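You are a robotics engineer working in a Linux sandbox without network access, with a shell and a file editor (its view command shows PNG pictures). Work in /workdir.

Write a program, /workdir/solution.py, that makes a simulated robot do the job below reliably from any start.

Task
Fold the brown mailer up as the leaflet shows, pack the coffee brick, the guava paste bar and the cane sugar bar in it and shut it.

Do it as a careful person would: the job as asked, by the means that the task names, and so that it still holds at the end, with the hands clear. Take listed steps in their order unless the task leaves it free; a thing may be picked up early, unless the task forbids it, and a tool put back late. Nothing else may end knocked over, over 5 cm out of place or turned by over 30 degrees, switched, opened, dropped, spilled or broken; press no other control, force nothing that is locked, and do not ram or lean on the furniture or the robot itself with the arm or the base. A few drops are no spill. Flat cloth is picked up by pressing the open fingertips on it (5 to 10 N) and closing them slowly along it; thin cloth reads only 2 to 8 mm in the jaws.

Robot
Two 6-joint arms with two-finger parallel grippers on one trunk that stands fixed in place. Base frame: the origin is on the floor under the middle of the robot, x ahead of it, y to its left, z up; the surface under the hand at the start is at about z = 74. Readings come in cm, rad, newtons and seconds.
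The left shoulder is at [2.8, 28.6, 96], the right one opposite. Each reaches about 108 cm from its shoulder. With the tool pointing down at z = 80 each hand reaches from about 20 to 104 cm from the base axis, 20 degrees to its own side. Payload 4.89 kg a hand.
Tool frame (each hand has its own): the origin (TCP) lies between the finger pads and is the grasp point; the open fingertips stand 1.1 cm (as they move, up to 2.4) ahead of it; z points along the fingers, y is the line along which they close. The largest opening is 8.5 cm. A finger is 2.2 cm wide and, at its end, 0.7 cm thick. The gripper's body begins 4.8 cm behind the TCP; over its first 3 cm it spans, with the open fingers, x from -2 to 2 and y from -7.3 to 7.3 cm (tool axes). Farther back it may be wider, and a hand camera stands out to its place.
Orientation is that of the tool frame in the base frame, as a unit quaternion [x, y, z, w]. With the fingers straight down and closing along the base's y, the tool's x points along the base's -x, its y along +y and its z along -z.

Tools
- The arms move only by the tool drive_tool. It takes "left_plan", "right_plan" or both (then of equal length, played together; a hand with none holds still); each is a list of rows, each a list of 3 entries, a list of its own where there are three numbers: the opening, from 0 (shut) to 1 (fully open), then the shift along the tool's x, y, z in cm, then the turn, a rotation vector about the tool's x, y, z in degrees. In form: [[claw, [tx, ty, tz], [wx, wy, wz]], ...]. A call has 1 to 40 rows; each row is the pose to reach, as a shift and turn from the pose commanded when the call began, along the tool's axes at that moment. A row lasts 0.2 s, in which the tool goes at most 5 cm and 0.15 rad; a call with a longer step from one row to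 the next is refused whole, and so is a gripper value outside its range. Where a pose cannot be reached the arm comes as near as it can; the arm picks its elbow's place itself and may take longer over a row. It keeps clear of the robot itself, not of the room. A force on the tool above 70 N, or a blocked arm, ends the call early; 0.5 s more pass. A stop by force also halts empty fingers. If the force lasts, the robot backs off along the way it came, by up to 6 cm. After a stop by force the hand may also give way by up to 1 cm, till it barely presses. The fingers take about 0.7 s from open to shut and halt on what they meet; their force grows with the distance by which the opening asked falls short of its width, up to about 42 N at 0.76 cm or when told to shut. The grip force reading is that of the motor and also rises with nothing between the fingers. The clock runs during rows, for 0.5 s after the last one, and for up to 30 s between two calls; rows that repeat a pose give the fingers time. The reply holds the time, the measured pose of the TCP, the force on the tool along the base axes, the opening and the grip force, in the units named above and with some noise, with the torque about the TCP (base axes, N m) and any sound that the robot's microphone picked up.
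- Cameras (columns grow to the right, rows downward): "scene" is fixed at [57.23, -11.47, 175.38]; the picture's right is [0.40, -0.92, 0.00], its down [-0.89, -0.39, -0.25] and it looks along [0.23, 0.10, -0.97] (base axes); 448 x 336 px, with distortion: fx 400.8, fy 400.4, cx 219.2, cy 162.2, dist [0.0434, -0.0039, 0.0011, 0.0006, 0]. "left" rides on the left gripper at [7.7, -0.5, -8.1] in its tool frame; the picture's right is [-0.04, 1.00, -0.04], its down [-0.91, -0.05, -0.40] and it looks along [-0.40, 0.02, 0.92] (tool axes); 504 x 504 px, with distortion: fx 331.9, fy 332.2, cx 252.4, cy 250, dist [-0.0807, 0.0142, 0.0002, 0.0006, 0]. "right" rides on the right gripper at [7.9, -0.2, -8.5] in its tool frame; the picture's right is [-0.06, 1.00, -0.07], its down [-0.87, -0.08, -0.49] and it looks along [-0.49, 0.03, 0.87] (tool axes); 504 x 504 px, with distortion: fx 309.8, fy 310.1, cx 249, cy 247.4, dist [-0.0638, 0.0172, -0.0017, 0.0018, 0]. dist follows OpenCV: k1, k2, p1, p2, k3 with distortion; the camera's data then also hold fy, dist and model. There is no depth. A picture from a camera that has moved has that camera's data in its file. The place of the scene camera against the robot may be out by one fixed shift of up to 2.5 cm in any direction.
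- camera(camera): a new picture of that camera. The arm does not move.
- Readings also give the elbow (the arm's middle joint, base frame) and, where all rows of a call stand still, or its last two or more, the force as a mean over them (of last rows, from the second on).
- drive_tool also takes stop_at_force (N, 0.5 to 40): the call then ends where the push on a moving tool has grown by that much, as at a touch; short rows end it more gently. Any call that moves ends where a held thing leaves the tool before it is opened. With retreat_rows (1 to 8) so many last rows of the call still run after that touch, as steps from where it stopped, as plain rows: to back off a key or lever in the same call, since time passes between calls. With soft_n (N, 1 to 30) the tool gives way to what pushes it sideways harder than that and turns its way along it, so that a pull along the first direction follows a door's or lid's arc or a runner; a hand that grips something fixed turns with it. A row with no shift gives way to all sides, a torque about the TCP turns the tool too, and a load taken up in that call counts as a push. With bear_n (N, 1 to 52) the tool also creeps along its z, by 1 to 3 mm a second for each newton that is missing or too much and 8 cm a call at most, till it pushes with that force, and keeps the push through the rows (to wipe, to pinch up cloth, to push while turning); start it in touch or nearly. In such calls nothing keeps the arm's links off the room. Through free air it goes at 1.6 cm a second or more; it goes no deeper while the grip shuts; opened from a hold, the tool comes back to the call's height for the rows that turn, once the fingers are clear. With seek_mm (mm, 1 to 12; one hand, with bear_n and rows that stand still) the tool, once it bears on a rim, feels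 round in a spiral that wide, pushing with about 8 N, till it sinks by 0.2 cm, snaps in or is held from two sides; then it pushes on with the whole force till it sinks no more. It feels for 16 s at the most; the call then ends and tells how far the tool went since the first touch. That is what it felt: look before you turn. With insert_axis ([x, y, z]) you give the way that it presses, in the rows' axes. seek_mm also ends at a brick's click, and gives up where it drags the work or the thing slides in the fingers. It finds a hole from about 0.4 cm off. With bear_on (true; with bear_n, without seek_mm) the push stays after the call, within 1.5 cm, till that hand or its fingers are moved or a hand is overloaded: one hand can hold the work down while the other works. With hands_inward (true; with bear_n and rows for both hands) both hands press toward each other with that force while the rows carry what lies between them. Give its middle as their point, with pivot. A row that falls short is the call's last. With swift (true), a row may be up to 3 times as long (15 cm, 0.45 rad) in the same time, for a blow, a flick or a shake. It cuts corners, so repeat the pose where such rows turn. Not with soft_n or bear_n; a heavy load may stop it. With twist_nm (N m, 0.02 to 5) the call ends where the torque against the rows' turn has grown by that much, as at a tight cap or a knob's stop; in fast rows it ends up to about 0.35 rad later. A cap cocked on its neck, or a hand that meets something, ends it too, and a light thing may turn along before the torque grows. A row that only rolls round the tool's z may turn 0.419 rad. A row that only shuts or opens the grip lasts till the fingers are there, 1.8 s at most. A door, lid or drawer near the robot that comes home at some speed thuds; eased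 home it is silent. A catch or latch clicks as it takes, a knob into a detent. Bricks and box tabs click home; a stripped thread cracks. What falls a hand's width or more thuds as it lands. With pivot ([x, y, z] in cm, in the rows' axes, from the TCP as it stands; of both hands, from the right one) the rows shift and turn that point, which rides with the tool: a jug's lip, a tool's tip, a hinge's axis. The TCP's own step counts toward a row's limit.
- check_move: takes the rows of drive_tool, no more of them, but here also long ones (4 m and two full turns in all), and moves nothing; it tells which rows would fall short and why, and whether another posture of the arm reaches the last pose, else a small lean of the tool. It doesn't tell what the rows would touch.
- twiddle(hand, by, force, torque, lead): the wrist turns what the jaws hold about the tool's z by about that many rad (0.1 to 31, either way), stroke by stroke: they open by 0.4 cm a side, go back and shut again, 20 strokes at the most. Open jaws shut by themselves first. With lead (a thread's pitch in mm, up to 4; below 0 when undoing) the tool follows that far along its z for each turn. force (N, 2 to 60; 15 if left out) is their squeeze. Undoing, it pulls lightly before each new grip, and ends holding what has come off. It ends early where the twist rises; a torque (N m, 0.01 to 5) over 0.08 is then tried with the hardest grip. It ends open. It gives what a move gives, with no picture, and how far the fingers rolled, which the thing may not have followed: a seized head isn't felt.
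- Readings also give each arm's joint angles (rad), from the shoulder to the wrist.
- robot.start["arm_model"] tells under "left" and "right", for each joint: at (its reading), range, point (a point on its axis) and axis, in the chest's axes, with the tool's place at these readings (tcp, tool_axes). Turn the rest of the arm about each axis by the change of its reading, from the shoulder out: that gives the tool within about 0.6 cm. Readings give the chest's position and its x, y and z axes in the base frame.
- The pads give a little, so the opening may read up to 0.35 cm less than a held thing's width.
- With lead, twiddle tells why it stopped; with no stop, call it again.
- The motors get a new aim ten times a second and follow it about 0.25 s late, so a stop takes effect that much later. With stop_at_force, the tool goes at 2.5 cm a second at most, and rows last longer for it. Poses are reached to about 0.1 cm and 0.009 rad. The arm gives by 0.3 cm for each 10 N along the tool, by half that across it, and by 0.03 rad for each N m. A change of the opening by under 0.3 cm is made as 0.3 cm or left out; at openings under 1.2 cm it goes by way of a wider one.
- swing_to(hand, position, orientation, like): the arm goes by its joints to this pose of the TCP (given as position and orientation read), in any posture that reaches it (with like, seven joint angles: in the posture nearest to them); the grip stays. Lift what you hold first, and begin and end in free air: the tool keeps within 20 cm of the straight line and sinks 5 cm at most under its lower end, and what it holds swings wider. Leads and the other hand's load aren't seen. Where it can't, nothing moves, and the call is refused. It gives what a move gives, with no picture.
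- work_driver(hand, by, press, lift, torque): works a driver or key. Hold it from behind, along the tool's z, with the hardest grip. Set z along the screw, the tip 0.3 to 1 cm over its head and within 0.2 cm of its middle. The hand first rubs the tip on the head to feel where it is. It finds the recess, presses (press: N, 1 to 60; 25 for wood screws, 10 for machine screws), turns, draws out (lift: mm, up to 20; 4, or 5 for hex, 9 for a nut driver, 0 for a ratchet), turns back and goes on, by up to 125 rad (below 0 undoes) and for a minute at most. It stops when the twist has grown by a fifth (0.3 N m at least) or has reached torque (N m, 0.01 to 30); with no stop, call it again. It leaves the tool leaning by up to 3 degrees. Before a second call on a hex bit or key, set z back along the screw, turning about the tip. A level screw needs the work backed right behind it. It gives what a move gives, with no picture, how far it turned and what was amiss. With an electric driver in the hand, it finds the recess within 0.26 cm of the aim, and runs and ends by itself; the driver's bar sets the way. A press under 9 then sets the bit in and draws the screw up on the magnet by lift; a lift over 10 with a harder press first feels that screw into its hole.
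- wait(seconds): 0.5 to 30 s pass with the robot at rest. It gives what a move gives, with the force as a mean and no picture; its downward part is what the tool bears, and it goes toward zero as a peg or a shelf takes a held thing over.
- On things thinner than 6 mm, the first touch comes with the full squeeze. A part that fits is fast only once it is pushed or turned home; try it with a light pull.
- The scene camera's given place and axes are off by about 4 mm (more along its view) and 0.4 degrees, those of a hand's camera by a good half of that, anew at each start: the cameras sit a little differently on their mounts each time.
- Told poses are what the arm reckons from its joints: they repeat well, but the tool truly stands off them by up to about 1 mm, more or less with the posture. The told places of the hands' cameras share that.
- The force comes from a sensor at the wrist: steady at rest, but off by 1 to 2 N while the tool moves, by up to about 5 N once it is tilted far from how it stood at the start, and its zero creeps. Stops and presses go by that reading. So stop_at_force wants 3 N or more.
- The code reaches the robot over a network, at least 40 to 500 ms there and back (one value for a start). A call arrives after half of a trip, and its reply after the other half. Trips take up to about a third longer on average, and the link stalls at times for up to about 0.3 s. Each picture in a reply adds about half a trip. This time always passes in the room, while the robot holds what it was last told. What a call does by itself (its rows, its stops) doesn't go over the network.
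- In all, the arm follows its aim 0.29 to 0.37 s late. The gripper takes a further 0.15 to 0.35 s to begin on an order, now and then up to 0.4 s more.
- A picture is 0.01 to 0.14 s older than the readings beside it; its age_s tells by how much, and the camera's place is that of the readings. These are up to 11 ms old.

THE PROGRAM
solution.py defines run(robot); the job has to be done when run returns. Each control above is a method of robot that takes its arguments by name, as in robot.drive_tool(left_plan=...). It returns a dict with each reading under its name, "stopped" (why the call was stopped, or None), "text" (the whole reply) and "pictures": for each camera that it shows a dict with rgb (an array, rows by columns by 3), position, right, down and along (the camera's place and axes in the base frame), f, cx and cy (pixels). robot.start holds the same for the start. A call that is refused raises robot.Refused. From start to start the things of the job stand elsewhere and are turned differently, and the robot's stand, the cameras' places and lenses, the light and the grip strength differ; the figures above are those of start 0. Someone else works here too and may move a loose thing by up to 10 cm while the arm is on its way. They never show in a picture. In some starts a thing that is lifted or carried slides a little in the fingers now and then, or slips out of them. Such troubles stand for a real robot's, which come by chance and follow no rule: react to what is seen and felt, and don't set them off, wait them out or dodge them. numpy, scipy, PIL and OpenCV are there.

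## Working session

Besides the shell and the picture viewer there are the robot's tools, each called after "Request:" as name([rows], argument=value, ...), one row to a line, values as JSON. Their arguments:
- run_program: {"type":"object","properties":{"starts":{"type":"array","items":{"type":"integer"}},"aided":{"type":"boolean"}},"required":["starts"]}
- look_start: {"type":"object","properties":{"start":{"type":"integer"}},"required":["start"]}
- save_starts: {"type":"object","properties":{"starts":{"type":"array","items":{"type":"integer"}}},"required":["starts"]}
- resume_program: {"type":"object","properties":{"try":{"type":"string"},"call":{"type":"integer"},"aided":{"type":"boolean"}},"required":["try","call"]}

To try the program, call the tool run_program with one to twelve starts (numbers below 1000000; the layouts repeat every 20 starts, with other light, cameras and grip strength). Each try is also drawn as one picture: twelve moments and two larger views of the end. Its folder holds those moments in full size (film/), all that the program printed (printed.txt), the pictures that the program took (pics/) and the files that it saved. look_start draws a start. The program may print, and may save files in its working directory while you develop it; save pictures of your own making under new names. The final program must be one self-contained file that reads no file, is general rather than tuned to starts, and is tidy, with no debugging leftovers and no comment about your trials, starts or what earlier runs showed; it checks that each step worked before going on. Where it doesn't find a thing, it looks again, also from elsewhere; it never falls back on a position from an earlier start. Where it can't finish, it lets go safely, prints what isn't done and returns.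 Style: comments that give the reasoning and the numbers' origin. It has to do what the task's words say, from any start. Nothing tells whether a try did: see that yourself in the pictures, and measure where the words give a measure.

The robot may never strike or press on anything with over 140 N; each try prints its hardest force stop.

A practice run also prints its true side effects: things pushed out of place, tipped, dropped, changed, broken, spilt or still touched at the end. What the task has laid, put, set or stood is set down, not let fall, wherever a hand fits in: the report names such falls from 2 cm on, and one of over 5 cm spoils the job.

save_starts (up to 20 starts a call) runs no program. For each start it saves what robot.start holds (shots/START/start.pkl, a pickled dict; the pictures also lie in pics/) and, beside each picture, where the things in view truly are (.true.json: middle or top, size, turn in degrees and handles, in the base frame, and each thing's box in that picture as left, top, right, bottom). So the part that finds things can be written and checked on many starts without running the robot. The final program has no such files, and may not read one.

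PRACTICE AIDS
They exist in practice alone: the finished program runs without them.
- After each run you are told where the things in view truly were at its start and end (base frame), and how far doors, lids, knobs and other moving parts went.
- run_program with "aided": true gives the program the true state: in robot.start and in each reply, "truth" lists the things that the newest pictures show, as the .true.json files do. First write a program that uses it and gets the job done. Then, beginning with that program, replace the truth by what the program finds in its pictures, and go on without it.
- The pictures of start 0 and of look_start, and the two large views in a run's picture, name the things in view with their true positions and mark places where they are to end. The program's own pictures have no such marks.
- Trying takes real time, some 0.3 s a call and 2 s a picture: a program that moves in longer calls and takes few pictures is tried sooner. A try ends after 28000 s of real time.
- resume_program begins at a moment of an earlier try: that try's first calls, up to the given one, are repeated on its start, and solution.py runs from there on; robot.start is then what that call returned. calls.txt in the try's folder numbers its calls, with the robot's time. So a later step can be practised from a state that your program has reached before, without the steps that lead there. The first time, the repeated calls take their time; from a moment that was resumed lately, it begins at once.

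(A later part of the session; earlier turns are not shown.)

Request:
run_program(starts=[201,213,217,220,224,226,227,231,234,238,239], aided=true)

```text
start 201: the program ran to its end; ended at 821 s after 375 calls; force stops 0; side effects: none; picture: runs/043_start201/film.png
truly, at the start (base frame, cm): brown mailer middle [70.7, -12.6, 74.1], turned 66.0 degrees; coffee brick middle [54.8, -35.5, 75.0], turned 77.0 degrees; brown mailer inside top [70.4, -12.5, 74.3], turned 66.0 degrees; guava paste bar middle [83.8, 15.8, 74.8], turned -106.0 degrees; cane sugar bar middle [66.1, -44.6, 74.8], turned -26.0 degrees; brown mailer right lid wing middle [59.8, 3.8, 74.1], turned to 0.0 degrees (shut 90.0, open 0.0); brown mailer tuck flap middle [48.3, -2.7, 74.1], turned to -0.0 degrees (shut 90.0, open 0.0); brown mailer right back ear middle [67.7, 1.0, 74.1], turned to 0.0 degrees (shut 90.0, open 0.0); brown mailer lid middle [55.5, -5.9, 74.1], turned to -0.0 degrees (shut 90.0, open 0.0); brown mailer back wall middle [63.0, -9.2, 74.1], turned to -0.0 degrees (shut 90.0, open 0.0); brown mailer left inner wall middle [62.7, -30.6, 74.1], turned to -0.0 degrees (shut 90.0, open 0.0); brown mailer right outer wall middle [75.8, -1.1, 74.1], turned to -0.0 degrees (shut 90.0, open 0.0); brown mailer right wall top middle [77.3, 2.2, 74.1], turned to -0.0 degrees (shut 90.0, open 0.0); brown mailer left wall top middle [64.2, -27.4, 74.1], turned to -0.0 degrees (shut 90.0, open 0.0); brown mailer right inner wall middle [78.7, 5.4, 74.1], turned to -0.0 degrees (shut 90.0, open 0.0); brown mailer left lid wing middle [51.2, -15.6, 74.1], turned to 0.0 degrees (shut 90.0, open 0.0)
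truly, at the end (base frame, cm): brown mailer middle [72.5, -12.3, 74.1], turned -91.0 degrees; brown mailer left wall top middle [72.6, -3.3, 80.6], turned to 92.0 degrees (shut 90.0, open 0.0); brown mailer right wall top middle [72.4, -21.4, 80.6], turned to 91.5 degrees (shut 90.0, open 0.0); brown mailer left outer wall middle [72.6, -3.0, 77.4], turned to 89.6 degrees (shut 90.0, open 0.0); brown mailer right outer wall middle [72.4, -21.7, 77.4], turned to 89.6 degrees (shut 90.0, open 0.0); brown mailer left inner wall middle [72.6, -3.7, 77.4], turned to 87.3 degrees (shut 90.0, open 0.0); brown mailer right inner wall middle [72.4, -21.0, 77.4], turned to 87.8 degrees (shut 90.0, open 0.0); brown mailer left lid wing middle [72.8, -4.4, 78.0], turned to 95.5 degrees (shut 90.0, open 0.0); brown mailer right lid wing middle [72.6, -20.3, 78.0], turned to 95.4 degrees (shut 90.0, open 0.0); brown mailer lid middle [72.6, -12.3, 80.4], turned to 91.4 degrees (shut 90.0, open 0.0); brown mailer back wall middle [77.6, -12.4, 77.4], turned to 91.1 degrees (shut 90.0, open 0.0); brown mailer tuck flap middle [67.6, -12.3, 77.3], turned to 88.2 degrees (shut 90.0, open 0.0); brown mailer front wall middle [67.3, -12.3, 77.3], turned to 89.3 degrees (shut 90.0, open 0.0); leaflet middle [107.3, -21.0, 87.2], turned -94.0 degrees
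truly, parts that move: brown mailer right lid wing turns from 90 (shut) to 0 (open) degrees: 0 at the start, -0.3 to 172 on the way, 95.4 at the end; brown mailer tuck flap turns from 90 (shut) to 0 (open) degrees: -0 at the start, -0.6 to 118 on the way, 88.2 at the end; brown mailer right back ear turns from 90 (shut) to 0 (open) degrees: 0 at the start, -74.4 to 163 on the way, 89.5 at the end; brown mailer lid turns from 90 (shut) to 0 (open) degrees: -0 at the start, -4.6 to 91.5 on the way, 91.4 at the end; brown mailer back wall turns from 90 (shut) to 0 (open) degrees: -0 at the start, -0 to 161.5 on the way, 91.1 at the end; brown mailer left inner wall turns from 90 (shut) to 0 (open) degrees: -0 at the start, -0 to 99.3 on the way, 87.3 at the end; brown mailer right outer wall turns from 90 (shut) to 0 (open) degrees: -0 at the start, -0 to 90.4 on the way, 89.6 at the end; brown mailer right wall top turns from 90 (shut) to 0 (open) degrees: -0 at the start, -0.4 to 96.9 on the way, 91.5 at the end
Trouble: the front wall did not come up.
The mailer is folded, packed and shut.

start 213: the program ran to its end; ended at 730 s after 337 calls; force stops 0; side effects: none; picture: runs/043_start213/film.png
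truly, at the start (base frame, cm): brown mailer middle [69.3, -15.3, 75.0], turned -135.0 degrees; coffee brick middle [67.4, 29.1, 75.8], turned 5.0 degrees; brown mailer inside top [69.6, -15.6, 75.2], turned -135.0 degrees; guava paste bar middle [65.6, -46.4, 75.7], turned 117.0 degrees; cane sugar bar middle [58.0, -38.6, 75.7], turned -169.0 degrees; brown mailer left front ear middle [71.4, -1.5, 75.0], turned to -0.0 degrees (shut 90.0, open 0.0); brown mailer right inner wall middle [55.4, -29.2, 75.0], turned to -0.0 degrees (shut 90.0, open 0.0); brown mailer front wall middle [63.4, -9.4, 75.0], turned to 0.0 degrees (shut 90.0, open 0.0); brown mailer right lid wing middle [73.6, -34.5, 75.0], turned to 0.0 degrees (shut 90.0, open 0.0); brown mailer right back ear middle [67.2, -29.1, 75.0], turned to 0.0 degrees (shut 90.0, open 0.0); brown mailer right wall top middle [57.9, -26.8, 75.0], turned to -0.0 degrees (shut 90.0, open 0.0); brown mailer left wall top middle [80.7, -3.8, 75.0], turned to -0.0 degrees (shut 90.0, open 0.0); brown mailer left outer wall middle [78.2, -6.3, 75.0], turned to -0.0 degrees (shut 90.0, open 0.0); brown mailer left inner wall middle [83.2, -1.3, 75.0], turned to -0.0 degrees (shut 90.0, open 0.0); brown mailer right outer wall middle [60.4, -24.2, 75.0], turned to -0.0 degrees (shut 90.0, open 0.0); brown mailer right front ear middle [55.5, -17.4, 75.0], turned to -0.0 degrees (shut 90.0, open 0.0)
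truly, at the end (base frame, cm): brown mailer middle [69.8, -14.3, 75.0], turned -91.0 degrees; brown mailer left wall top middle [69.9, -5.3, 81.5], turned to 89.4 degrees (shut 90.0, open 0.0); brown mailer right wall top middle [69.7, -23.3, 81.5], turned to 94.7 degrees (shut 90.0, open 0.0); brown mailer left outer wall middle [69.9, -4.9, 78.3], turned to 89.6 degrees (shut 90.0, open 0.0); brown mailer right outer wall middle [69.7, -23.6, 78.3], turned to 89.6 degrees (shut 90.0, open 0.0); brown mailer left inner wall middle [69.9, -5.6, 78.4], turned to 89.9 degrees (shut 90.0, open 0.0); brown mailer right inner wall middle [69.7, -22.9, 78.3], turned to 84.7 degrees (shut 90.0, open 0.0); brown mailer left lid wing middle [70.1, -6.3, 78.9], turned to 95.3 degrees (shut 90.0, open 0.0); brown mailer right lid wing middle [69.8, -22.3, 78.9], turned to 95.3 degrees (shut 90.0, open 0.0); brown mailer lid middle [69.8, -14.3, 81.3], turned to 91.4 degrees (shut 90.0, open 0.0); brown mailer back wall middle [74.9, -14.3, 78.3], turned to 91.1 degrees (shut 90.0, open 0.0); brown mailer tuck flap middle [64.9, -14.2, 78.2], turned to 88.2 degrees (shut 90.0, open 0.0); brown mailer front wall middle [64.6, -14.2, 78.2], turned to 89.3 degrees (shut 90.0, open 0.0); leaflet middle [105.5, -10.9, 88.1], turned -96.0 degrees
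truly, parts that move: brown mailer left front ear turns from 90 (shut) to 0 (open) degrees: -0 at the start, -73.3 to 167.4 on the way, 89.4 at the end; brown mailer right inner wall turns from 90 (shut) to 0 (open) degrees: -0 at the start, -0 to 109.4 on the way, 84.7 at the end; brown mailer front wall turns from 90 (shut) to 0 (open) degrees: 0 at the start, 0 to 161.5 on the way, 89.3 at the end; brown mailer right lid wing turns from 90 (shut) to 0 (open) degrees: 0 at the start, -0.5 to 172 on the way, 95.3 at the end; brown mailer right back ear turns from 90 (shut) to 0 (open) degrees: 0 at the start, -76.8 to 163 on the way, 89.4 at the end; brown mailer right wall top turns from 90 (shut) to 0 (open) degrees: -0 at the start, -0.3 to 96.4 on the way, 94.7 at the end; brown mailer left wall top turns from 90 (shut) to 0 (open) degrees: -0 at the start, -0.4 to 96.8 on the way, 89.4 at the end; brown mailer left outer wall turns from 90 (shut) to 0 (open) degrees: -0 at the start, -0 to 90.4 on the way, 89.6 at the end
The mailer is folded, packed and shut.

start 217: the program ran to its end; ended at 683 s after 322 calls; force stops 0; side effects: none; picture: runs/043_start217/film.png
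truly, at the start (base frame, cm): brown mailer middle [58.0, -13.9, 74.6], turned -82.0 degrees; coffee brick middle [76.7, -34.4, 75.5], turned -75.0 degrees; brown mailer inside top [58.4, -13.8, 74.7], turned -82.0 degrees; guava paste bar middle [59.0, 16.0, 75.3], turned 51.0 degrees; cane sugar bar middle [74.2, -43.4, 75.3], turned 9.0 degrees; brown mailer left inner wall middle [55.1, 5.6, 74.6], turned to -0.0 degrees (shut 90.0, open 0.0); brown mailer left wall top middle [55.7, 2.2, 74.6], turned to -0.0 degrees (shut 90.0, open 0.0); brown mailer left outer wall middle [56.2, -1.4, 74.6], turned to -0.0 degrees (shut 90.0, open 0.0); brown mailer left back ear middle [64.5, -1.5, 74.6], turned to 0.0 degrees (shut 90.0, open 0.0); brown mailer left front ear middle [48.2, -3.9, 74.6], turned to -0.0 degrees (shut 90.0, open 0.0); brown mailer left lid wing middle [72.9, -1.0, 74.6], turned to 0.0 degrees (shut 90.0, open 0.0); brown mailer back wall middle [66.3, -12.6, 74.6], turned to -0.0 degrees (shut 90.0, open 0.0); brown mailer right inner wall middle [60.9, -33.3, 74.6], turned to -0.0 degrees (shut 90.0, open 0.0); brown mailer front wall middle [49.7, -15.1, 74.6], turned to 0.0 degrees (shut 90.0, open 0.0); brown mailer right wall top middle [60.4, -29.9, 74.6], turned to -0.0 degrees (shut 90.0, open 0.0); brown mailer lid middle [74.5, -11.4, 74.6], turned to -0.0 degrees (shut 90.0, open 0.0)
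truly, at the end (base frame, cm): brown mailer middle [58.2, -14.4, 74.6], turned -82.0 degrees; brown mailer right wall top middle [59.5, -23.4, 81.0], turned to 94.3 degrees (shut 90.0, open 0.0); brown mailer left wall top middle [57.0, -5.5, 81.0], turned to 94.7 degrees (shut 90.0, open 0.0); brown mailer right outer wall middle [59.5, -23.7, 77.8], turned to 89.6 degrees (shut 90.0, open 0.0); brown mailer left outer wall middle [57.0, -5.2, 77.8], turned to 89.6 degrees (shut 90.0, open 0.0); brown mailer right inner wall middle [59.4, -23.0, 77.8], turned to 85.1 degrees (shut 90.0, open 0.0); brown mailer right lid wing middle [59.5, -22.3, 78.5], turned to 95.3 degrees (shut 90.0, open 0.0); brown mailer left inner wall middle [57.1, -5.9, 77.8], turned to 84.7 degrees (shut 90.0, open 0.0); brown mailer left lid wing middle [57.3, -6.5, 78.5], turned to 95.2 degrees (shut 90.0, open 0.0); brown mailer lid middle [58.3, -14.4, 80.8], turned to 91.4 degrees (shut 90.0, open 0.0); brown mailer back wall middle [63.3, -13.7, 77.8], turned to 91.1 degrees (shut 90.0, open 0.0); brown mailer tuck flap middle [53.4, -15.1, 77.7], turned to 88.2 degrees (shut 90.0, open 0.0); brown mailer front wall middle [53.1, -15.1, 77.8], turned to 89.3 degrees (shut 90.0, open 0.0)
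truly, parts that move: brown mailer left inner wall turns from 90 (shut) to 0 (open) degrees: -0 at the start, -0 to 98.9 on the way, 84.7 at the end; brown mailer left wall top turns from 90 (shut) to 0 (open) degrees: -0 at the start, -0.3 to 96.9 on the way, 94.7 at the end; brown mailer left outer wall turns from 90 (shut) to 0 (open) degrees: -0 at the start, -0 to 90.4 on the way, 89.6 at the end; brown mailer left back ear turns from 90 (shut) to 0 (open) degrees: 0 at the start, -76 to 163.6 on the way, 89.5 at the end; brown mailer left front ear turns from 90 (shut) to 0 (open) degrees: -0 at the start, -73.6 to 166.2 on the way, 89.5 at the end; brown mailer left lid wing turns from 90 (shut) to 0 (open) degrees: 0 at the start, -0.5 to 171.7 on the way, 95.2 at the end; brown mailer back wall turns from 90 (shut) to 0 (open) degrees: -0 at the start, -0 to 162 on the way, 91.1 at the end; brown mailer right inner wall turns from 90 (shut) to 0 (open) degrees: -0 at the start, -0 to 100.1 on the way, 85.1 at the end
The mailer is folded, packed and shut.

start 220: the program ran to its end; ended at 701 s after 335 calls; force stops 0; side effects: none; picture: runs/043_start220/film.png
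truly, at the start (base frame, cm): brown mailer middle [72.2, 4.4, 74.2], turned 93.0 degrees; coffee brick middle [97.2, -25.0, 75.1], turned 153.0 degrees; brown mailer inside top [71.8, 4.3, 74.3], turned 93.0 degrees; guava paste bar middle [61.5, 27.2, 74.9], turned 163.0 degrees; cane sugar bar middle [83.2, -28.2, 74.9], turned 148.0 degrees; brown mailer right back ear middle [63.4, 15.2, 74.2], turned to 0.0 degrees (shut 90.0, open 0.0); brown mailer left inner wall middle [73.2, -15.3, 74.2], turned to -0.0 degrees (shut 90.0, open 0.0); brown mailer right lid wing middle [55.0, 14.1, 74.2], turned to 0.0 degrees (shut 90.0, open 0.0); brown mailer right wall top middle [71.3, 20.5, 74.2], turned to -0.0 degrees (shut 90.0, open 0.0); brown mailer right outer wall middle [71.5, 16.9, 74.2], turned to -0.0 degrees (shut 90.0, open 0.0); brown mailer right inner wall middle [71.2, 24.0, 74.2], turned to -0.0 degrees (shut 90.0, open 0.0); brown mailer left wall top middle [73.0, -11.8, 74.2], turned to -0.0 degrees (shut 90.0, open 0.0); brown mailer back wall middle [63.8, 3.9, 74.2], turned to -0.0 degrees (shut 90.0, open 0.0); brown mailer left back ear middle [64.5, -7.3, 74.2], turned to 0.0 degrees (shut 90.0, open 0.0); brown mailer left lid wing middle [56.1, -7.1, 74.2], turned to 0.0 degrees (shut 90.0, open 0.0); brown mailer lid middle [55.5, 3.5, 74.2], turned to -0.0 degrees (shut 90.0, open 0.0)
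truly, at the end (base frame, cm): brown mailer middle [72.9, 3.8, 74.2], turned -90.0 degrees; brown mailer left wall top middle [72.9, 12.8, 80.7], turned to 94.7 degrees (shut 90.0, open 0.0); brown mailer right wall top middle [72.9, -5.2, 80.7], turned to 84.4 degrees (shut 90.0, open 0.0); brown mailer left outer wall middle [72.9, 13.2, 77.5], turned to 89.6 degrees (shut 90.0, open 0.0); brown mailer right outer wall middle [72.9, -5.6, 77.5], turned to 89.6 degrees (shut 90.0, open 0.0); brown mailer right inner wall middle [72.9, -4.8, 77.6], turned to 94.9 degrees (shut 90.0, open 0.0); brown mailer left inner wall middle [72.9, 12.4, 77.5], turned to 84.7 degrees (shut 90.0, open 0.0); brown mailer left lid wing middle [73.0, 11.8, 78.1], turned to 94.7 degrees (shut 90.0, open 0.0); brown mailer right lid wing middle [73.1, -4.2, 78.1], turned to 94.6 degrees (shut 90.0, open 0.0); brown mailer lid middle [72.9, 3.8, 80.5], turned to 91.4 degrees (shut 90.0, open 0.0); brown mailer back wall middle [78.0, 3.8, 77.5], turned to 91.1 degrees (shut 90.0, open 0.0); brown mailer tuck flap middle [68.0, 3.8, 77.4], turned to 88.2 degrees (shut 90.0, open 0.0); brown mailer front wall middle [67.7, 3.8, 77.4], turned to 89.3 degrees (shut 90.0, open 0.0); leaflet middle [109.8, 14.2, 87.3], turned -73.0 degrees
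truly, parts that move: brown mailer right back ear turns from 90 (shut) to 0 (open) degrees: 0 at the start, -75.3 to 163.3 on the way, 89.4 at the end; brown mailer left inner wall turns from 90 (shut) to 0 (open) degrees: -0 at the start, -0 to 109.3 on the way, 84.7 at the end; brown mailer right lid wing turns from 90 (shut) to 0 (open) degrees: 0 at the start, -0.3 to 172 on the way, 94.6 at the end; brown mailer right wall top turns from 90 (shut) to 0 (open) degrees: -0 at the start, -0 to 96.2 on the way, 84.4 at the end; brown mailer right outer wall turns from 90 (shut) to 0 (open) degrees: -0 at the start, -0 to 90.4 on the way, 89.6 at the end; brown mailer right inner wall turns from 90 (shut) to 0 (open) degrees: -0 at the start, -0 to 109.5 on the way, 94.9 at the end; brown mailer left wall top turns from 90 (shut) to 0 (open) degrees: -0 at the start, -0.4 to 94.9 on the way, 94.7 at the end; brown mailer back wall turns from 90 (shut) to 0 (open) degrees: -0 at the start, -0 to 161.8 on the way, 91.1 at the end
The mailer is folded, packed and shut.

start 224: the program ran to its end; ended at 654 s after 322 calls; force stops 0; side effects: none; picture: runs/043_start224/film.png
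truly, at the start (base frame, cm): brown mailer middle [54.1, -19.0, 73.9], turned -92.0 degrees; coffee brick middle [50.5, 23.8, 74.8], turned -108.0 degrees; brown mailer inside top [54.5, -19.0, 74.1], turned -92.0 degrees; guava paste bar middle [62.2, -39.2, 74.6], turned 117.0 degrees; cane sugar bar middle [49.9, -49.6, 74.6], turned -132.0 degrees; brown mailer right inner wall middle [53.4, -38.7, 73.9], turned to -0.0 degrees (shut 90.0, open 0.0); brown mailer left inner wall middle [54.8, 0.6, 73.9], turned to -0.0 degrees (shut 90.0, open 0.0); brown mailer right wall top middle [53.5, -35.2, 73.9], turned to -0.0 degrees (shut 90.0, open 0.0); brown mailer left wall top middle [54.7, -2.9, 73.9], turned to -0.0 degrees (shut 90.0, open 0.0); brown mailer left outer wall middle [54.6, -6.4, 73.9], turned to -0.0 degrees (shut 90.0, open 0.0); brown mailer right outer wall middle [53.7, -31.6, 73.9], turned to -0.0 degrees (shut 90.0, open 0.0); brown mailer left back ear middle [62.8, -8.1, 73.9], turned to 0.0 degrees (shut 90.0, open 0.0); brown mailer right front ear middle [45.5, -30.0, 73.9], turned to -0.0 degrees (shut 90.0, open 0.0); brown mailer left front ear middle [46.3, -7.5, 73.9], turned to -0.0 degrees (shut 90.0, open 0.0); brown mailer right back ear middle [62.0, -30.6, 73.9], turned to 0.0 degrees (shut 90.0, open 0.0); brown mailer left lid wing middle [71.1, -9.1, 73.9], turned to 0.0 degrees (shut 90.0, open 0.0)
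truly, at the end (base frame, cm): brown mailer middle [54.3, -18.5, 73.9], turned -90.0 degrees; brown mailer right wall top middle [54.2, -27.5, 80.4], turned to 94.7 degrees (shut 90.0, open 0.0); brown mailer left wall top middle [54.4, -9.5, 80.4], turned to 87.5 degrees (shut 90.0, open 0.0); brown mailer right outer wall middle [54.2, -27.9, 77.2], turned to 89.6 degrees (shut 90.0, open 0.0); brown mailer left outer wall middle [54.4, -9.2, 77.2], turned to 89.6 degrees (shut 90.0, open 0.0); brown mailer right inner wall middle [54.2, -27.2, 77.2], turned to 84.7 degrees (shut 90.0, open 0.0); brown mailer left inner wall middle [54.4, -9.9, 77.3], turned to 91.9 degrees (shut 90.0, open 0.0); brown mailer right lid wing middle [54.4, -26.5, 77.8], turned to 95.3 degrees (shut 90.0, open 0.0); brown mailer left lid wing middle [54.6, -10.5, 77.8], turned to 95.2 degrees (shut 90.0, open 0.0); brown mailer lid middle [54.3, -18.5, 80.2], turned to 91.4 degrees (shut 90.0, open 0.0); brown mailer back wall middle [59.4, -18.6, 77.2], turned to 91.1 degrees (shut 90.0, open 0.0); brown mailer tuck flap middle [49.4, -18.5, 77.1], turned to 88.2 degrees (shut 90.0, open 0.0); brown mailer front wall middle [49.1, -18.5, 77.2], turned to 89.2 degrees (shut 90.0, open 0.0)
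truly, parts that move: brown mailer right inner wall turns from 90 (shut) to 0 (open) degrees: -0 at the start, -0 to 109.1 on the way, 84.7 at the end; brown mailer left inner wall turns from 90 (shut) to 0 (open) degrees: -0 at the start, -0 to 109.4 on the way, 91.9 at the end; brown mailer right wall top turns from 90 (shut) to 0 (open) degrees: -0 at the start, -0.3 to 97.6 on the way, 94.7 at the end; brown mailer left wall top turns from 90 (shut) to 0 (open) degrees: -0 at the start, -0.4 to 97.2 on the way, 87.5 at the end; brown mailer left outer wall turns from 90 (shut) to 0 (open) degrees: -0 at the start, -0 to 90.4 on the way, 89.6 at the end; brown mailer right outer wall turns from 90 (shut) to 0 (open) degrees: -0 at the start, -0 to 90.4 on the way, 89.6 at the end; brown mailer left back ear turns from 90 (shut) to 0 (open) degrees: 0 at the start, -77 to 162.6 on the way, 89.4 at the end; brown mailer right front ear turns from 90 (shut) to 0 (open) degrees: -0 at the start, -72.9 to 165 on the way, 89.5 at the end
The mailer is folded, packed and shut.

start 226: the program ran to its end; ended at 706 s after 320 calls; force stops 0; side effects: none; picture: runs/043_start226/film.png
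truly, at the start (base frame, cm): brown mailer middle [61.7, -0.2, 73.5], turned -78.0 degrees; coffee brick middle [64.4, 25.0, 74.3], turned -16.0 degrees; brown mailer inside top [62.1, -0.1, 73.6], turned -78.0 degrees; guava paste bar middle [59.0, -25.7, 74.2], turned 158.0 degrees; cane sugar bar middle [73.2, -22.0, 74.2], turned 93.0 degrees; brown mailer left inner wall middle [57.5, 19.0, 73.5], turned to -0.0 degrees (shut 90.0, open 0.0); brown mailer left wall top middle [58.2, 15.6, 73.5], turned to -0.0 degrees (shut 90.0, open 0.0); brown mailer left outer wall middle [59.0, 12.1, 73.5], turned to -0.0 degrees (shut 90.0, open 0.0); brown mailer left back ear middle [67.3, 12.6, 73.5], turned to 0.0 degrees (shut 90.0, open 0.0); brown mailer left lid wing middle [75.6, 13.7, 73.5], turned to 0.0 degrees (shut 90.0, open 0.0); brown mailer left front ear middle [51.2, 9.0, 73.5], turned to -0.0 degrees (shut 90.0, open 0.0); brown mailer right inner wall middle [65.9, -19.4, 73.5], turned to -0.0 degrees (shut 90.0, open 0.0); brown mailer right wall top middle [65.2, -16.0, 73.5], turned to -0.0 degrees (shut 90.0, open 0.0); brown mailer right outer wall middle [64.4, -12.5, 73.5], turned to -0.0 degrees (shut 90.0, open 0.0); brown mailer back wall middle [69.9, 1.6, 73.5], turned to -0.0 degrees (shut 90.0, open 0.0); brown mailer right front ear middle [56.1, -13.0, 73.5], turned to -0.0 degrees (shut 90.0, open 0.0)
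truly, at the end (base frame, cm): brown mailer middle [62.7, -0.3, 73.5], turned -76.0 degrees; brown mailer right wall top middle [64.8, -9.1, 80.0], turned to 91.7 degrees (shut 90.0, open 0.0); brown mailer left wall top middle [60.5, 8.4, 80.0], turned to 94.3 degrees (shut 90.0, open 0.0); brown mailer right outer wall middle [64.9, -9.4, 76.8], turned to 89.6 degrees (shut 90.0, open 0.0); brown mailer left outer wall middle [60.5, 8.7, 76.8], turned to 89.6 degrees (shut 90.0, open 0.0); brown mailer right inner wall middle [64.7, -8.7, 76.8], turned to 87.7 degrees (shut 90.0, open 0.0); brown mailer right lid wing middle [64.7, -8.1, 77.4], turned to 95.5 degrees (shut 90.0, open 0.0); brown mailer left inner wall middle [60.6, 8.0, 76.8], turned to 85.0 degrees (shut 90.0, open 0.0); brown mailer left lid wing middle [61.0, 7.4, 77.4], turned to 95.5 degrees (shut 90.0, open 0.0); brown mailer lid middle [62.7, -0.3, 79.8], turned to 91.4 degrees (shut 90.0, open 0.0); brown mailer front wall middle [57.6, -1.6, 76.7], turned to 89.2 degrees (shut 90.0, open 0.0); brown mailer tuck flap middle [57.9, -1.5, 76.6], turned to 88.2 degrees (shut 90.0, open 0.0); brown mailer back wall middle [67.6, 0.9, 76.8], turned to 91.1 degrees (shut 90.0, open 0.0)
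truly, parts that move: brown mailer left inner wall turns from 90 (shut) to 0 (open) degrees: -0 at the start, -0 to 109 on the way, 85 at the end; brown mailer left wall top turns from 90 (shut) to 0 (open) degrees: -0 at the start, -0.3 to 97.4 on the way, 94.3 at the end; brown mailer left outer wall turns from 90 (shut) to 0 (open) degrees: -0 at the start, -0 to 90.4 on the way, 89.6 at the end; brown mailer left back ear turns from 90 (shut) to 0 (open) degrees: 0 at the start, -76.3 to 165 on the way, 89.5 at the end; brown mailer left lid wing turns from 90 (shut) to 0 (open) degrees: 0 at the start, -0.3 to 172 on the way, 95.5 at the end; brown mailer left front ear turns from 90 (shut) to 0 (open) degrees: -0 at the start, -70.1 to 165.9 on the way, 89.5 at the end; brown mailer right inner wall turns from 90 (shut) to 0 (open) degrees: -0 at the start, -0 to 100.1 on the way, 87.7 at the end; brown mailer right wall top turns from 90 (shut) to 0 (open) degrees: -0 at the start, -0.4 to 97.4 on the way, 91.7 at the end
The mailer is folded, packed and shut.

start 227: the program ran to its end; ended at 797 s after 417 calls; force stops 0; side effects: none; picture: runs/043_start227/film.png
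truly, at the start (base frame, cm): brown mailer middle [69.3, -12.7, 74.4], turned 112.0 degrees; coffee brick middle [89.9, -47.7, 75.3], turned -64.0 degrees; brown mailer inside top [68.9, -12.9, 74.6], turned 112.0 degrees; guava paste bar middle [69.5, 18.1, 75.1], turned 46.0 degrees; cane sugar bar middle [58.9, -51.1, 75.1], turned -28.0 degrees; brown mailer right inner wall middle [61.8, 5.5, 74.4], turned to 0.0 degrees (shut 90.0, open 0.0); brown mailer right wall top middle [63.2, 2.2, 74.4], turned to 0.0 degrees (shut 90.0, open 0.0); brown mailer left lid wing middle [57.9, -28.8, 74.4], turned to 0.0 degrees (shut 90.0, open 0.0); brown mailer right outer wall middle [64.5, -1.1, 74.4], turned to -0.0 degrees (shut 90.0, open 0.0); brown mailer right front ear middle [72.7, 0.8, 74.4], turned to -0.0 degrees (shut 90.0, open 0.0); brown mailer tuck flap middle [46.6, -22.0, 74.4], turned to -0.0 degrees (shut 90.0, open 0.0); brown mailer right back ear middle [57.4, -5.4, 74.4], turned to 0.0 degrees (shut 90.0, open 0.0); brown mailer lid middle [53.9, -19.0, 74.4], turned to -0.0 degrees (shut 90.0, open 0.0); brown mailer left back ear middle [65.9, -26.3, 74.4], turned to 0.0 degrees (shut 90.0, open 0.0); brown mailer front wall middle [77.0, -9.6, 74.4], turned to 0.0 degrees (shut 90.0, open 0.0); brown mailer right lid wing middle [49.9, -9.2, 74.4], turned to -0.0 degrees (shut 90.0, open 0.0)
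truly, at the end (base frame, cm): brown mailer middle [70.6, -13.2, 74.4], turned -91.0 degrees; brown mailer right wall top middle [70.4, -22.2, 80.9], turned to 94.7 degrees (shut 90.0, open 0.0); brown mailer left wall top middle [70.8, -4.2, 80.9], turned to 94.7 degrees (shut 90.0, open 0.0); brown mailer right outer wall middle [70.4, -22.5, 77.7], turned to 89.6 degrees (shut 90.0, open 0.0); brown mailer left outer wall middle [70.8, -3.8, 77.7], turned to 89.6 degrees (shut 90.0, open 0.0); brown mailer right inner wall middle [70.4, -21.8, 77.7], turned to 84.7 degrees (shut 90.0, open 0.0); brown mailer left inner wall middle [70.8, -4.5, 77.7], turned to 84.7 degrees (shut 90.0, open 0.0); brown mailer right lid wing middle [70.6, -21.2, 78.3], turned to 95.1 degrees (shut 90.0, open 0.0); brown mailer left lid wing middle [70.9, -5.2, 78.3], turned to 95.3 degrees (shut 90.0, open 0.0); brown mailer lid middle [70.6, -13.2, 80.7], turned to 91.4 degrees (shut 90.0, open 0.0); brown mailer back wall middle [75.7, -13.3, 77.7], turned to 91.1 degrees (shut 90.0, open 0.0); brown mailer tuck flap middle [65.7, -13.1, 77.6], turned to 88.2 degrees (shut 90.0, open 0.0); brown mailer front wall middle [65.4, -13.1, 77.6], turned to 89.3 degrees (shut 90.0, open 0.0); leaflet middle [109.6, -30.2, 87.5], turned -98.0 degrees
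truly, parts that move: brown mailer right inner wall turns from 90 (shut) to 0 (open) degrees: 0 at the start, 0 to 109.3 on the way, 84.7 at the end; brown mailer right wall top turns from 90 (shut) to 0 (open) degrees: 0 at the start, -0.4 to 94.9 on the way, 94.7 at the end; brown mailer left lid wing turns from 90 (shut) to 0 (open) degrees: 0 at the start, -0.2 to 172 on the way, 95.3 at the end; brown mailer right outer wall turns from 90 (shut) to 0 (open) degrees: -0 at the start, -0 to 90.4 on the way, 89.6 at the end; brown mailer right front ear turns from 90 (shut) to 0 (open) degrees: -0 at the start, -72.1 to 165.9 on the way, 89.5 at the end; brown mailer tuck flap turns from 90 (shut) to 0 (open) degrees: -0 at the start, -0.7 to 118.4 on the way, 88.2 at the end; brown mailer right back ear turns from 90 (shut) to 0 (open) degrees: 0 at the start, -74 to 164 on the way, 89.4 at the end; brown mailer lid turns from 90 (shut) to 0 (open) degrees: -0 at the start, -4.1 to 91.5 on the way, 91.4 at the end
Trouble: the front wall did not come up.
Trouble: the front wall did not come up.
The mailer is folded, packed and shut.

start 231: the program ran to its end; ended at 265 s after 125 calls; force stops 0; side effects: gift box hangs over the edge; picture: runs/043_start231/film.png
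truly, at the start (base frame, cm): brown mailer middle [61.2, 0.7, 73.6], turned -112.0 degrees; coffee brick middle [45.6, -24.4, 74.5], turned 71.0 degrees; brown mailer inside top [61.5, 0.5, 73.8], turned -112.0 degrees; guava paste bar middle [77.0, -30.1, 74.4], turned -72.0 degrees; cane sugar bar middle [59.8, 21.2, 74.4], turned -35.0 degrees; brown mailer left front ear middle [57.8, 14.2, 73.6], turned to -0.0 degrees (shut 90.0, open 0.0); brown mailer left wall top middle [67.3, 15.7, 73.6], turned to -0.0 degrees (shut 90.0, open 0.0); brown mailer left inner wall middle [68.6, 18.9, 73.6], turned to -0.0 degrees (shut 90.0, open 0.0); brown mailer left outer wall middle [65.9, 12.3, 73.6], turned to -0.0 degrees (shut 90.0, open 0.0); brown mailer right inner wall middle [53.7, -17.5, 73.6], turned to -0.0 degrees (shut 90.0, open 0.0); brown mailer right lid wing middle [72.5, -15.4, 73.6], turned to 0.0 degrees (shut 90.0, open 0.0); brown mailer right back ear middle [64.5, -12.9, 73.6], turned to 0.0 degrees (shut 90.0, open 0.0); brown mailer right wall top middle [55.0, -14.3, 73.6], turned to -0.0 degrees (shut 90.0, open 0.0); brown mailer left back ear middle [73.1, 8.0, 73.6], turned to 0.0 degrees (shut 90.0, open 0.0); brown mailer front wall middle [53.4, 3.8, 73.6], turned to 0.0 degrees (shut 90.0, open 0.0); brown mailer right outer wall middle [56.4, -11.0, 73.6], turned to -0.0 degrees (shut 90.0, open 0.0)
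truly, at the end (base frame, cm): brown mailer middle [45.9, 1.9, 74.1], turned -152.0 degrees; coffee brick middle [45.6, -24.4, 74.5], turned 71.0 degrees; brown mailer inside top [46.1, 1.6, 74.2], turned -152.0 degrees; guava paste bar middle [77.0, -30.1, 74.4], turned -72.0 degrees; cane sugar bar middle [59.0, 28.9, 74.4], turned -12.0 degrees; brown mailer right lid wing middle [44.8, -17.2, 76.3], turned to -35.0 degrees (shut 90.0, open 0.0); brown mailer tuck flap middle [56.1, -16.8, 82.6], turned to 6.4 degrees (shut 90.0, open 0.0); brown mailer left front ear middle [52.3, 13.9, 76.5], turned to 0.2 degrees (shut 90.0, open 0.0); brown mailer lid middle [53.3, -11.7, 77.4], turned to 34.1 degrees (shut 90.0, open 0.0); brown mailer right back ear middle [40.0, -10.7, 73.9], turned to 0.5 degrees (shut 90.0, open 0.0); brown mailer front wall middle [42.3, 8.6, 76.6], turned to 34.8 degrees (shut 90.0, open 0.0); brown mailer right inner wall middle [28.6, -7.4, 73.8], turned to -0.4 degrees (shut 90.0, open 0.0)
truly, parts that move: brown mailer left front ear turns from 90 (shut) to 0 (open) degrees: -0 at the start, -1.3 to 2.9 on the way, 0.2 at the end; brown mailer left wall top turns from 90 (shut) to 0 (open) degrees: -0 at the start, -0.1 to 8 on the way, 3 at the end; brown mailer left inner wall turns from 90 (shut) to 0 (open) degrees: -0 at the start, -0.1 to 16.6 on the way, 10.3 at the end; brown mailer left outer wall turns from 90 (shut) to 0 (open) degrees: -0 at the start, -11.4 to 12 on the way, 1 at the end; brown mailer right inner wall turns from 90 (shut) to 0 (open) degrees: -0 at the start, -0.4 to -0 on the way, -0.4 at the end; brown mailer right lid wing turns from 90 (shut) to 0 (open) degrees: 0 at the start, -75.4 to 0 on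 the way, -35 at the end; brown mailer right back ear turns from 90 (shut) to 0 (open) degrees: 0 at the start, 0 to 0.9 on the way, 0.5 at the end; brown mailer right wall top turns from 90 (shut) to 0 (open) degrees: -0 at the start, -0 to -0 on the way, 0 at the end
Trouble: the mailer is no longer where it was.
Trouble: the mailer is no longer where it was.
Trouble: the fingers did not get hold of the front wall.
Trouble: the fingers did not get hold of the front wall.
Not done: back wall, front wall, ears, side walls, packing the coffee brick, packing the guava paste bar, pack

start 234: the program ran to its end; ended at 717 s after 359 calls; force stops 0; side effects: none; picture: runs/043_start234/film.png
truly, at the start (base frame, cm): brown mailer middle [68.0, 2.1, 73.2], turned -95.0 degrees; coffee brick middle [85.0, 18.3, 74.0], turned 41.0 degrees; brown mailer inside top [68.4, 2.0, 73.4], turned -95.0 degrees; guava paste bar middle [83.6, -21.0, 73.9], turned 179.0 degrees; cane sugar bar middle [73.4, -32.5, 74.0], turned 46.0 degrees; brown mailer left wall top middle [69.4, 18.2, 73.2], turned to -0.0 degrees (shut 90.0, open 0.0); brown mailer left inner wall middle [69.7, 21.7, 73.2], turned to -0.0 degrees (shut 90.0, open 0.0); brown mailer left front ear middle [60.8, 14.0, 73.2], turned to -0.0 degrees (shut 90.0, open 0.0); brown mailer left outer wall middle [69.1, 14.6, 73.2], turned to -0.0 degrees (shut 90.0, open 0.0); brown mailer right inner wall middle [66.2, -17.5, 73.2], turned to -0.0 degrees (shut 90.0, open 0.0); brown mailer left back ear middle [77.2, 12.5, 73.2], turned to 0.0 degrees (shut 90.0, open 0.0); brown mailer right wall top middle [66.5, -14.1, 73.2], turned to -0.0 degrees (shut 90.0, open 0.0); brown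 mailer front wall middle [59.6, 2.8, 73.2], turned to 0.0 degrees (shut 90.0, open 0.0); brown mailer right outer wall middle [66.8, -10.5, 73.2], turned to -0.0 degrees (shut 90.0, open 0.0); brown mailer back wall middle [76.3, 1.3, 73.2], turned to -0.0 degrees (shut 90.0, open 0.0); brown mailer right front ear middle [58.7, -8.4, 73.2], turned to -0.0 degrees (shut 90.0, open 0.0)
truly, at the end (base frame, cm): brown mailer middle [68.9, 2.4, 73.2], turned -94.0 degrees; brown mailer left wall top middle [69.6, 11.4, 79.7], turned to 94.7 degrees (shut 90.0, open 0.0); brown mailer right wall top middle [68.2, -6.6, 79.7], turned to 92.9 degrees (shut 90.0, open 0.0); brown mailer left outer wall middle [69.6, 11.7, 76.5], turned to 89.6 degrees (shut 90.0, open 0.0); brown mailer right outer wall middle [68.2, -6.9, 76.5], turned to 89.6 degrees (shut 90.0, open 0.0); brown mailer left inner wall middle [69.6, 11.0, 76.5], turned to 84.6 degrees (shut 90.0, open 0.0); brown mailer right inner wall middle [68.2, -6.2, 76.5], turned to 86.5 degrees (shut 90.0, open 0.0); brown mailer left lid wing middle [69.7, 10.4, 77.1], turned to 94.7 degrees (shut 90.0, open 0.0); brown mailer right lid wing middle [68.5, -5.6, 77.1], turned to 95.2 degrees (shut 90.0, open 0.0); brown mailer lid middle [68.9, 2.4, 79.5], turned to 91.4 degrees (shut 90.0, open 0.0); brown mailer back wall middle [74.0, 2.0, 76.5], turned to 91.1 degrees (shut 90.0, open 0.0); brown mailer tuck flap middle [64.0, 2.8, 76.4], turned to 88.2 degrees (shut 90.0, open 0.0); brown mailer front wall middle [63.7, 2.8, 76.4], turned to 89.2 degrees (shut 90.0, open 0.0)
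truly, parts that move: brown mailer left wall top turns from 90 (shut) to 0 (open) degrees: -0 at the start, -0.4 to 96.4 on the way, 94.7 at the end; brown mailer left inner wall turns from 90 (shut) to 0 (open) degrees: -0 at the start, -0 to 100.3 on the way, 84.6 at the end; brown mailer left front ear turns from 90 (shut) to 0 (open) degrees: -0 at the start, -72.5 to 167.5 on the way, 89.4 at the end; brown mailer left outer wall turns from 90 (shut) to 0 (open) degrees: -0 at the start, -0 to 90.4 on the way, 89.6 at the end; brown mailer right inner wall turns from 90 (shut) to 0 (open) degrees: -0 at the start, -0 to 109.8 on the way, 86.5 at the end; brown mailer left back ear turns from 90 (shut) to 0 (open) degrees: 0 at the start, -76.3 to 161.3 on the way, 89.4 at the end; brown mailer right wall top turns from 90 (shut) to 0 (open) degrees: -0 at the start, -0.3 to 96 on the way, 92.9 at the end; brown mailer front wall turns from 90 (shut) to 0 (open) degrees: 0 at the start, 0 to 161.2 on the way, 89.2 at the end
Trouble: the coffee brick is not between the fingers.
Trouble: the coffee brick is not between the fingers.
The mailer is folded, packed and shut.

start 238: the program ran to its end; ended at 778 s after 320 calls; force stops 0; side effects: none; picture: runs/043_start238/film.png
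truly, at the start (base frame, cm): brown mailer middle [63.3, 7.0, 74.8], turned -72.0 degrees; coffee brick middle [79.0, -21.4, 75.7], turned -179.0 degrees; brown mailer inside top [63.7, 7.1, 75.0], turned -72.0 degrees; guava paste bar middle [70.2, 32.0, 75.5], turned 80.0 degrees; cane sugar bar middle [86.9, -12.3, 75.6], turned -81.0 degrees; brown mailer left inner wall middle [57.0, 25.7, 74.8], turned to -0.0 degrees (shut 90.0, open 0.0); brown mailer left wall top middle [58.2, 22.3, 74.8], turned to -0.0 degrees (shut 90.0, open 0.0); brown mailer left outer wall middle [59.3, 18.9, 74.8], turned to -0.0 degrees (shut 90.0, open 0.0); brown mailer left back ear middle [67.5, 20.3, 74.8], turned to 0.0 degrees (shut 90.0, open 0.0); brown mailer left front ear middle [51.9, 15.1, 74.8], turned to -0.0 degrees (shut 90.0, open 0.0); brown mailer right inner wall middle [69.5, -11.7, 74.8], turned to -0.0 degrees (shut 90.0, open 0.0); brown mailer right wall top middle [68.4, -8.4, 74.8], turned to -0.0 degrees (shut 90.0, open 0.0); brown mailer right front ear middle [59.0, -6.3, 74.8], turned to -0.0 degrees (shut 90.0, open 0.0); brown mailer right outer wall middle [67.3, -5.0, 74.8], turned to -0.0 degrees (shut 90.0, open 0.0); brown mailer left lid wing middle [75.7, 22.3, 74.8], turned to 0.0 degrees (shut 90.0, open 0.0); brown mailer back wall middle [71.3, 9.7, 74.8], turned to -0.0 degrees (shut 90.0, open 0.0)
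truly, at the end (base frame, cm): brown mailer middle [64.3, 6.9, 74.8], turned -73.0 degrees; brown mailer left wall top middle [61.6, 15.5, 81.3], turned to 91.2 degrees (shut 90.0, open 0.0); brown mailer right wall top middle [66.9, -1.8, 81.4], turned to 84.0 degrees (shut 90.0, open 0.0); brown mailer left outer wall middle [61.5, 15.8, 78.1], turned to 89.6 degrees (shut 90.0, open 0.0); brown mailer right outer wall middle [67.0, -2.1, 78.1], turned to 89.6 degrees (shut 90.0, open 0.0); brown mailer left inner wall middle [61.8, 15.1, 78.1], turned to 88.1 degrees (shut 90.0, open 0.0); brown mailer left lid wing middle [62.1, 14.5, 78.7], turned to 95.4 degrees (shut 90.0, open 0.0); brown mailer right inner wall middle [66.8, -1.4, 78.2], turned to 95.3 degrees (shut 90.0, open 0.0); brown mailer right lid wing middle [66.7, -0.7, 78.7], turned to 96.7 degrees (shut 90.0, open 0.0); brown mailer lid middle [64.3, 6.9, 81.1], turned to 91.4 degrees (shut 90.0, open 0.0); brown mailer front wall middle [59.3, 5.4, 78.0], turned to 89.3 degrees (shut 90.0, open 0.0); brown mailer tuck flap middle [59.6, 5.4, 78.0], turned to 88.2 degrees (shut 90.0, open 0.0); brown mailer back wall middle [69.1, 8.3, 78.1], turned to 91.1 degrees (shut 90.0, open 0.0); leaflet middle [99.6, 28.0, 87.9], turned -73.0 degrees
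truly, parts that move: brown mailer left inner wall turns from 90 (shut) to 0 (open) degrees: -0 at the start, -0 to 109.4 on the way, 88.1 at the end; brown mailer left wall top turns from 90 (shut) to 0 (open) degrees: -0 at the start, -0.3 to 94.3 on the way, 91.2 at the end; brown mailer left outer wall turns from 90 (shut) to 0 (open) degrees: -0 at the start, -0 to 90.4 on the way, 89.6 at the end; brown mailer left back ear turns from 90 (shut) to 0 (open) degrees: 0 at the start, -76.4 to 163.4 on the way, 89.5 at the end; brown mailer left front ear turns from 90 (shut) to 0 (open) degrees: -0 at the start, -71.4 to 165.8 on the way, 89.4 at the end; brown mailer right inner wall turns from 90 (shut) to 0 (open) degrees: -0 at the start, -0 to 109.6 on the way, 95.3 at the end; brown mailer right wall top turns from 90 (shut) to 0 (open) degrees: -0 at the start, -0.4 to 96.7 on the way, 84 at the end; brown mailer right front ear turns from 90 (shut) to 0 (open) degrees: -0 at the start, -71.4 to 164.5 on the way, 89.4 at the end
The mailer is folded, packed and shut.

start 239: the program ran to its end; ended at 655 s after 321 calls; force stops 0; side effects: none; picture: runs/043_start239/film.png
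truly, at the start (base frame, cm): brown mailer middle [75.8, 18.9, 74.9], turned -96.0 degrees; coffee brick middle [88.6, -4.7, 75.8], turned 141.0 degrees; brown mailer inside top [76.2, 18.9, 75.1], turned -96.0 degrees; guava paste bar middle [62.2, 34.1, 75.6], turned -173.0 degrees; cane sugar bar middle [97.8, -8.7, 75.7], turned -23.0 degrees; brown mailer left inner wall middle [77.8, 38.5, 74.9], turned to -0.0 degrees (shut 90.0, open 0.0); brown mailer left front ear middle [68.7, 31.0, 74.9], turned to -0.0 degrees (shut 90.0, open 0.0); brown mailer left wall top middle [77.4, 35.0, 74.9], turned to -0.0 degrees (shut 90.0, open 0.0); brown mailer left outer wall middle [77.1, 31.5, 74.9], turned to -0.0 degrees (shut 90.0, open 0.0); brown mailer right inner wall middle [73.8, -0.6, 74.9], turned to -0.0 degrees (shut 90.0, open 0.0); brown mailer right front ear middle [66.4, 8.6, 74.9], turned to -0.0 degrees (shut 90.0, open 0.0); brown mailer right wall top middle [74.2, 2.8, 74.9], turned to -0.0 degrees (shut 90.0, open 0.0); brown mailer left back ear middle [85.1, 29.3, 74.9], turned to 0.0 degrees (shut 90.0, open 0.0); brown mailer front wall middle [67.5, 19.8, 74.9], turned to 0.0 degrees (shut 90.0, open 0.0); brown mailer right outer wall middle [74.5, 6.4, 74.9], turned to -0.0 degrees (shut 90.0, open 0.0); brown mailer back wall middle [84.2, 18.1, 74.9], turned to -0.0 degrees (shut 90.0, open 0.0)
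truly, at the end (base frame, cm): brown mailer middle [69.7, 16.1, 74.9], turned -97.0 degrees; brown mailer left wall top middle [70.9, 25.0, 81.4], turned to 89.8 degrees (shut 90.0, open 0.0); brown mailer right wall top middle [68.6, 7.2, 81.4], turned to 94.4 degrees (shut 90.0, open 0.0); brown mailer left outer wall middle [70.9, 25.4, 78.2], turned to 89.6 degrees (shut 90.0, open 0.0); brown mailer right outer wall middle [68.5, 6.8, 78.2], turned to 89.6 degrees (shut 90.0, open 0.0); brown mailer left inner wall middle [70.8, 24.7, 78.3], turned to 89.6 degrees (shut 90.0, open 0.0); brown mailer right inner wall middle [68.6, 7.5, 78.2], turned to 85.0 degrees (shut 90.0, open 0.0); brown mailer left lid wing middle [70.9, 24.0, 78.8], turned to 95.5 degrees (shut 90.0, open 0.0); brown mailer right lid wing middle [68.9, 8.2, 78.8], turned to 95.5 degrees (shut 90.0, open 0.0); brown mailer lid middle [69.8, 16.1, 81.2], turned to 91.4 degrees (shut 90.0, open 0.0); brown mailer back wall middle [74.8, 15.5, 78.2], turned to 91.1 degrees (shut 90.0, open 0.0); brown mailer tuck flap middle [64.9, 16.7, 78.1], turned to 88.2 degrees (shut 90.0, open 0.0); brown mailer front wall middle [64.6, 16.8, 78.2], turned to 89.3 degrees (shut 90.0, open 0.0)
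truly, parts that move: brown mailer left inner wall turns from 90 (shut) to 0 (open) degrees: -0 at the start, -0 to 103 on the way, 89.6 at the end; brown mailer left front ear turns from 90 (shut) to 0 (open) degrees: -0 at the start, -71.2 to 165.6 on the way, 89.5 at the end; brown mailer left wall top turns from 90 (shut) to 0 (open) degrees: -0 at the start, -0.4 to 96.8 on the way, 89.8 at the end; brown mailer left outer wall turns from 90 (shut) to 0 (open) degrees: -0 at the start, -0 to 90.4 on the way, 89.6 at the end; brown mailer right inner wall turns from 90 (shut) to 0 (open) degrees: -0 at the start, -0 to 109 on the way, 85 at the end; brown mailer right front ear turns from 90 (shut) to 0 (open) degrees: -0 at the start, -71.2 to 165.1 on the way, 89.5 at the end; brown mailer right wall top turns from 90 (shut) to 0 (open) degrees: -0 at the start, -0.3 to 96.3 on the way, 94.4 at the end; brown mailer left back ear turns from 90 (shut) to 0 (open) degrees: 0 at the start, -75.6 to 161.3 on the way, 89.4 at the end
The mailer is folded, packed and shut.
```

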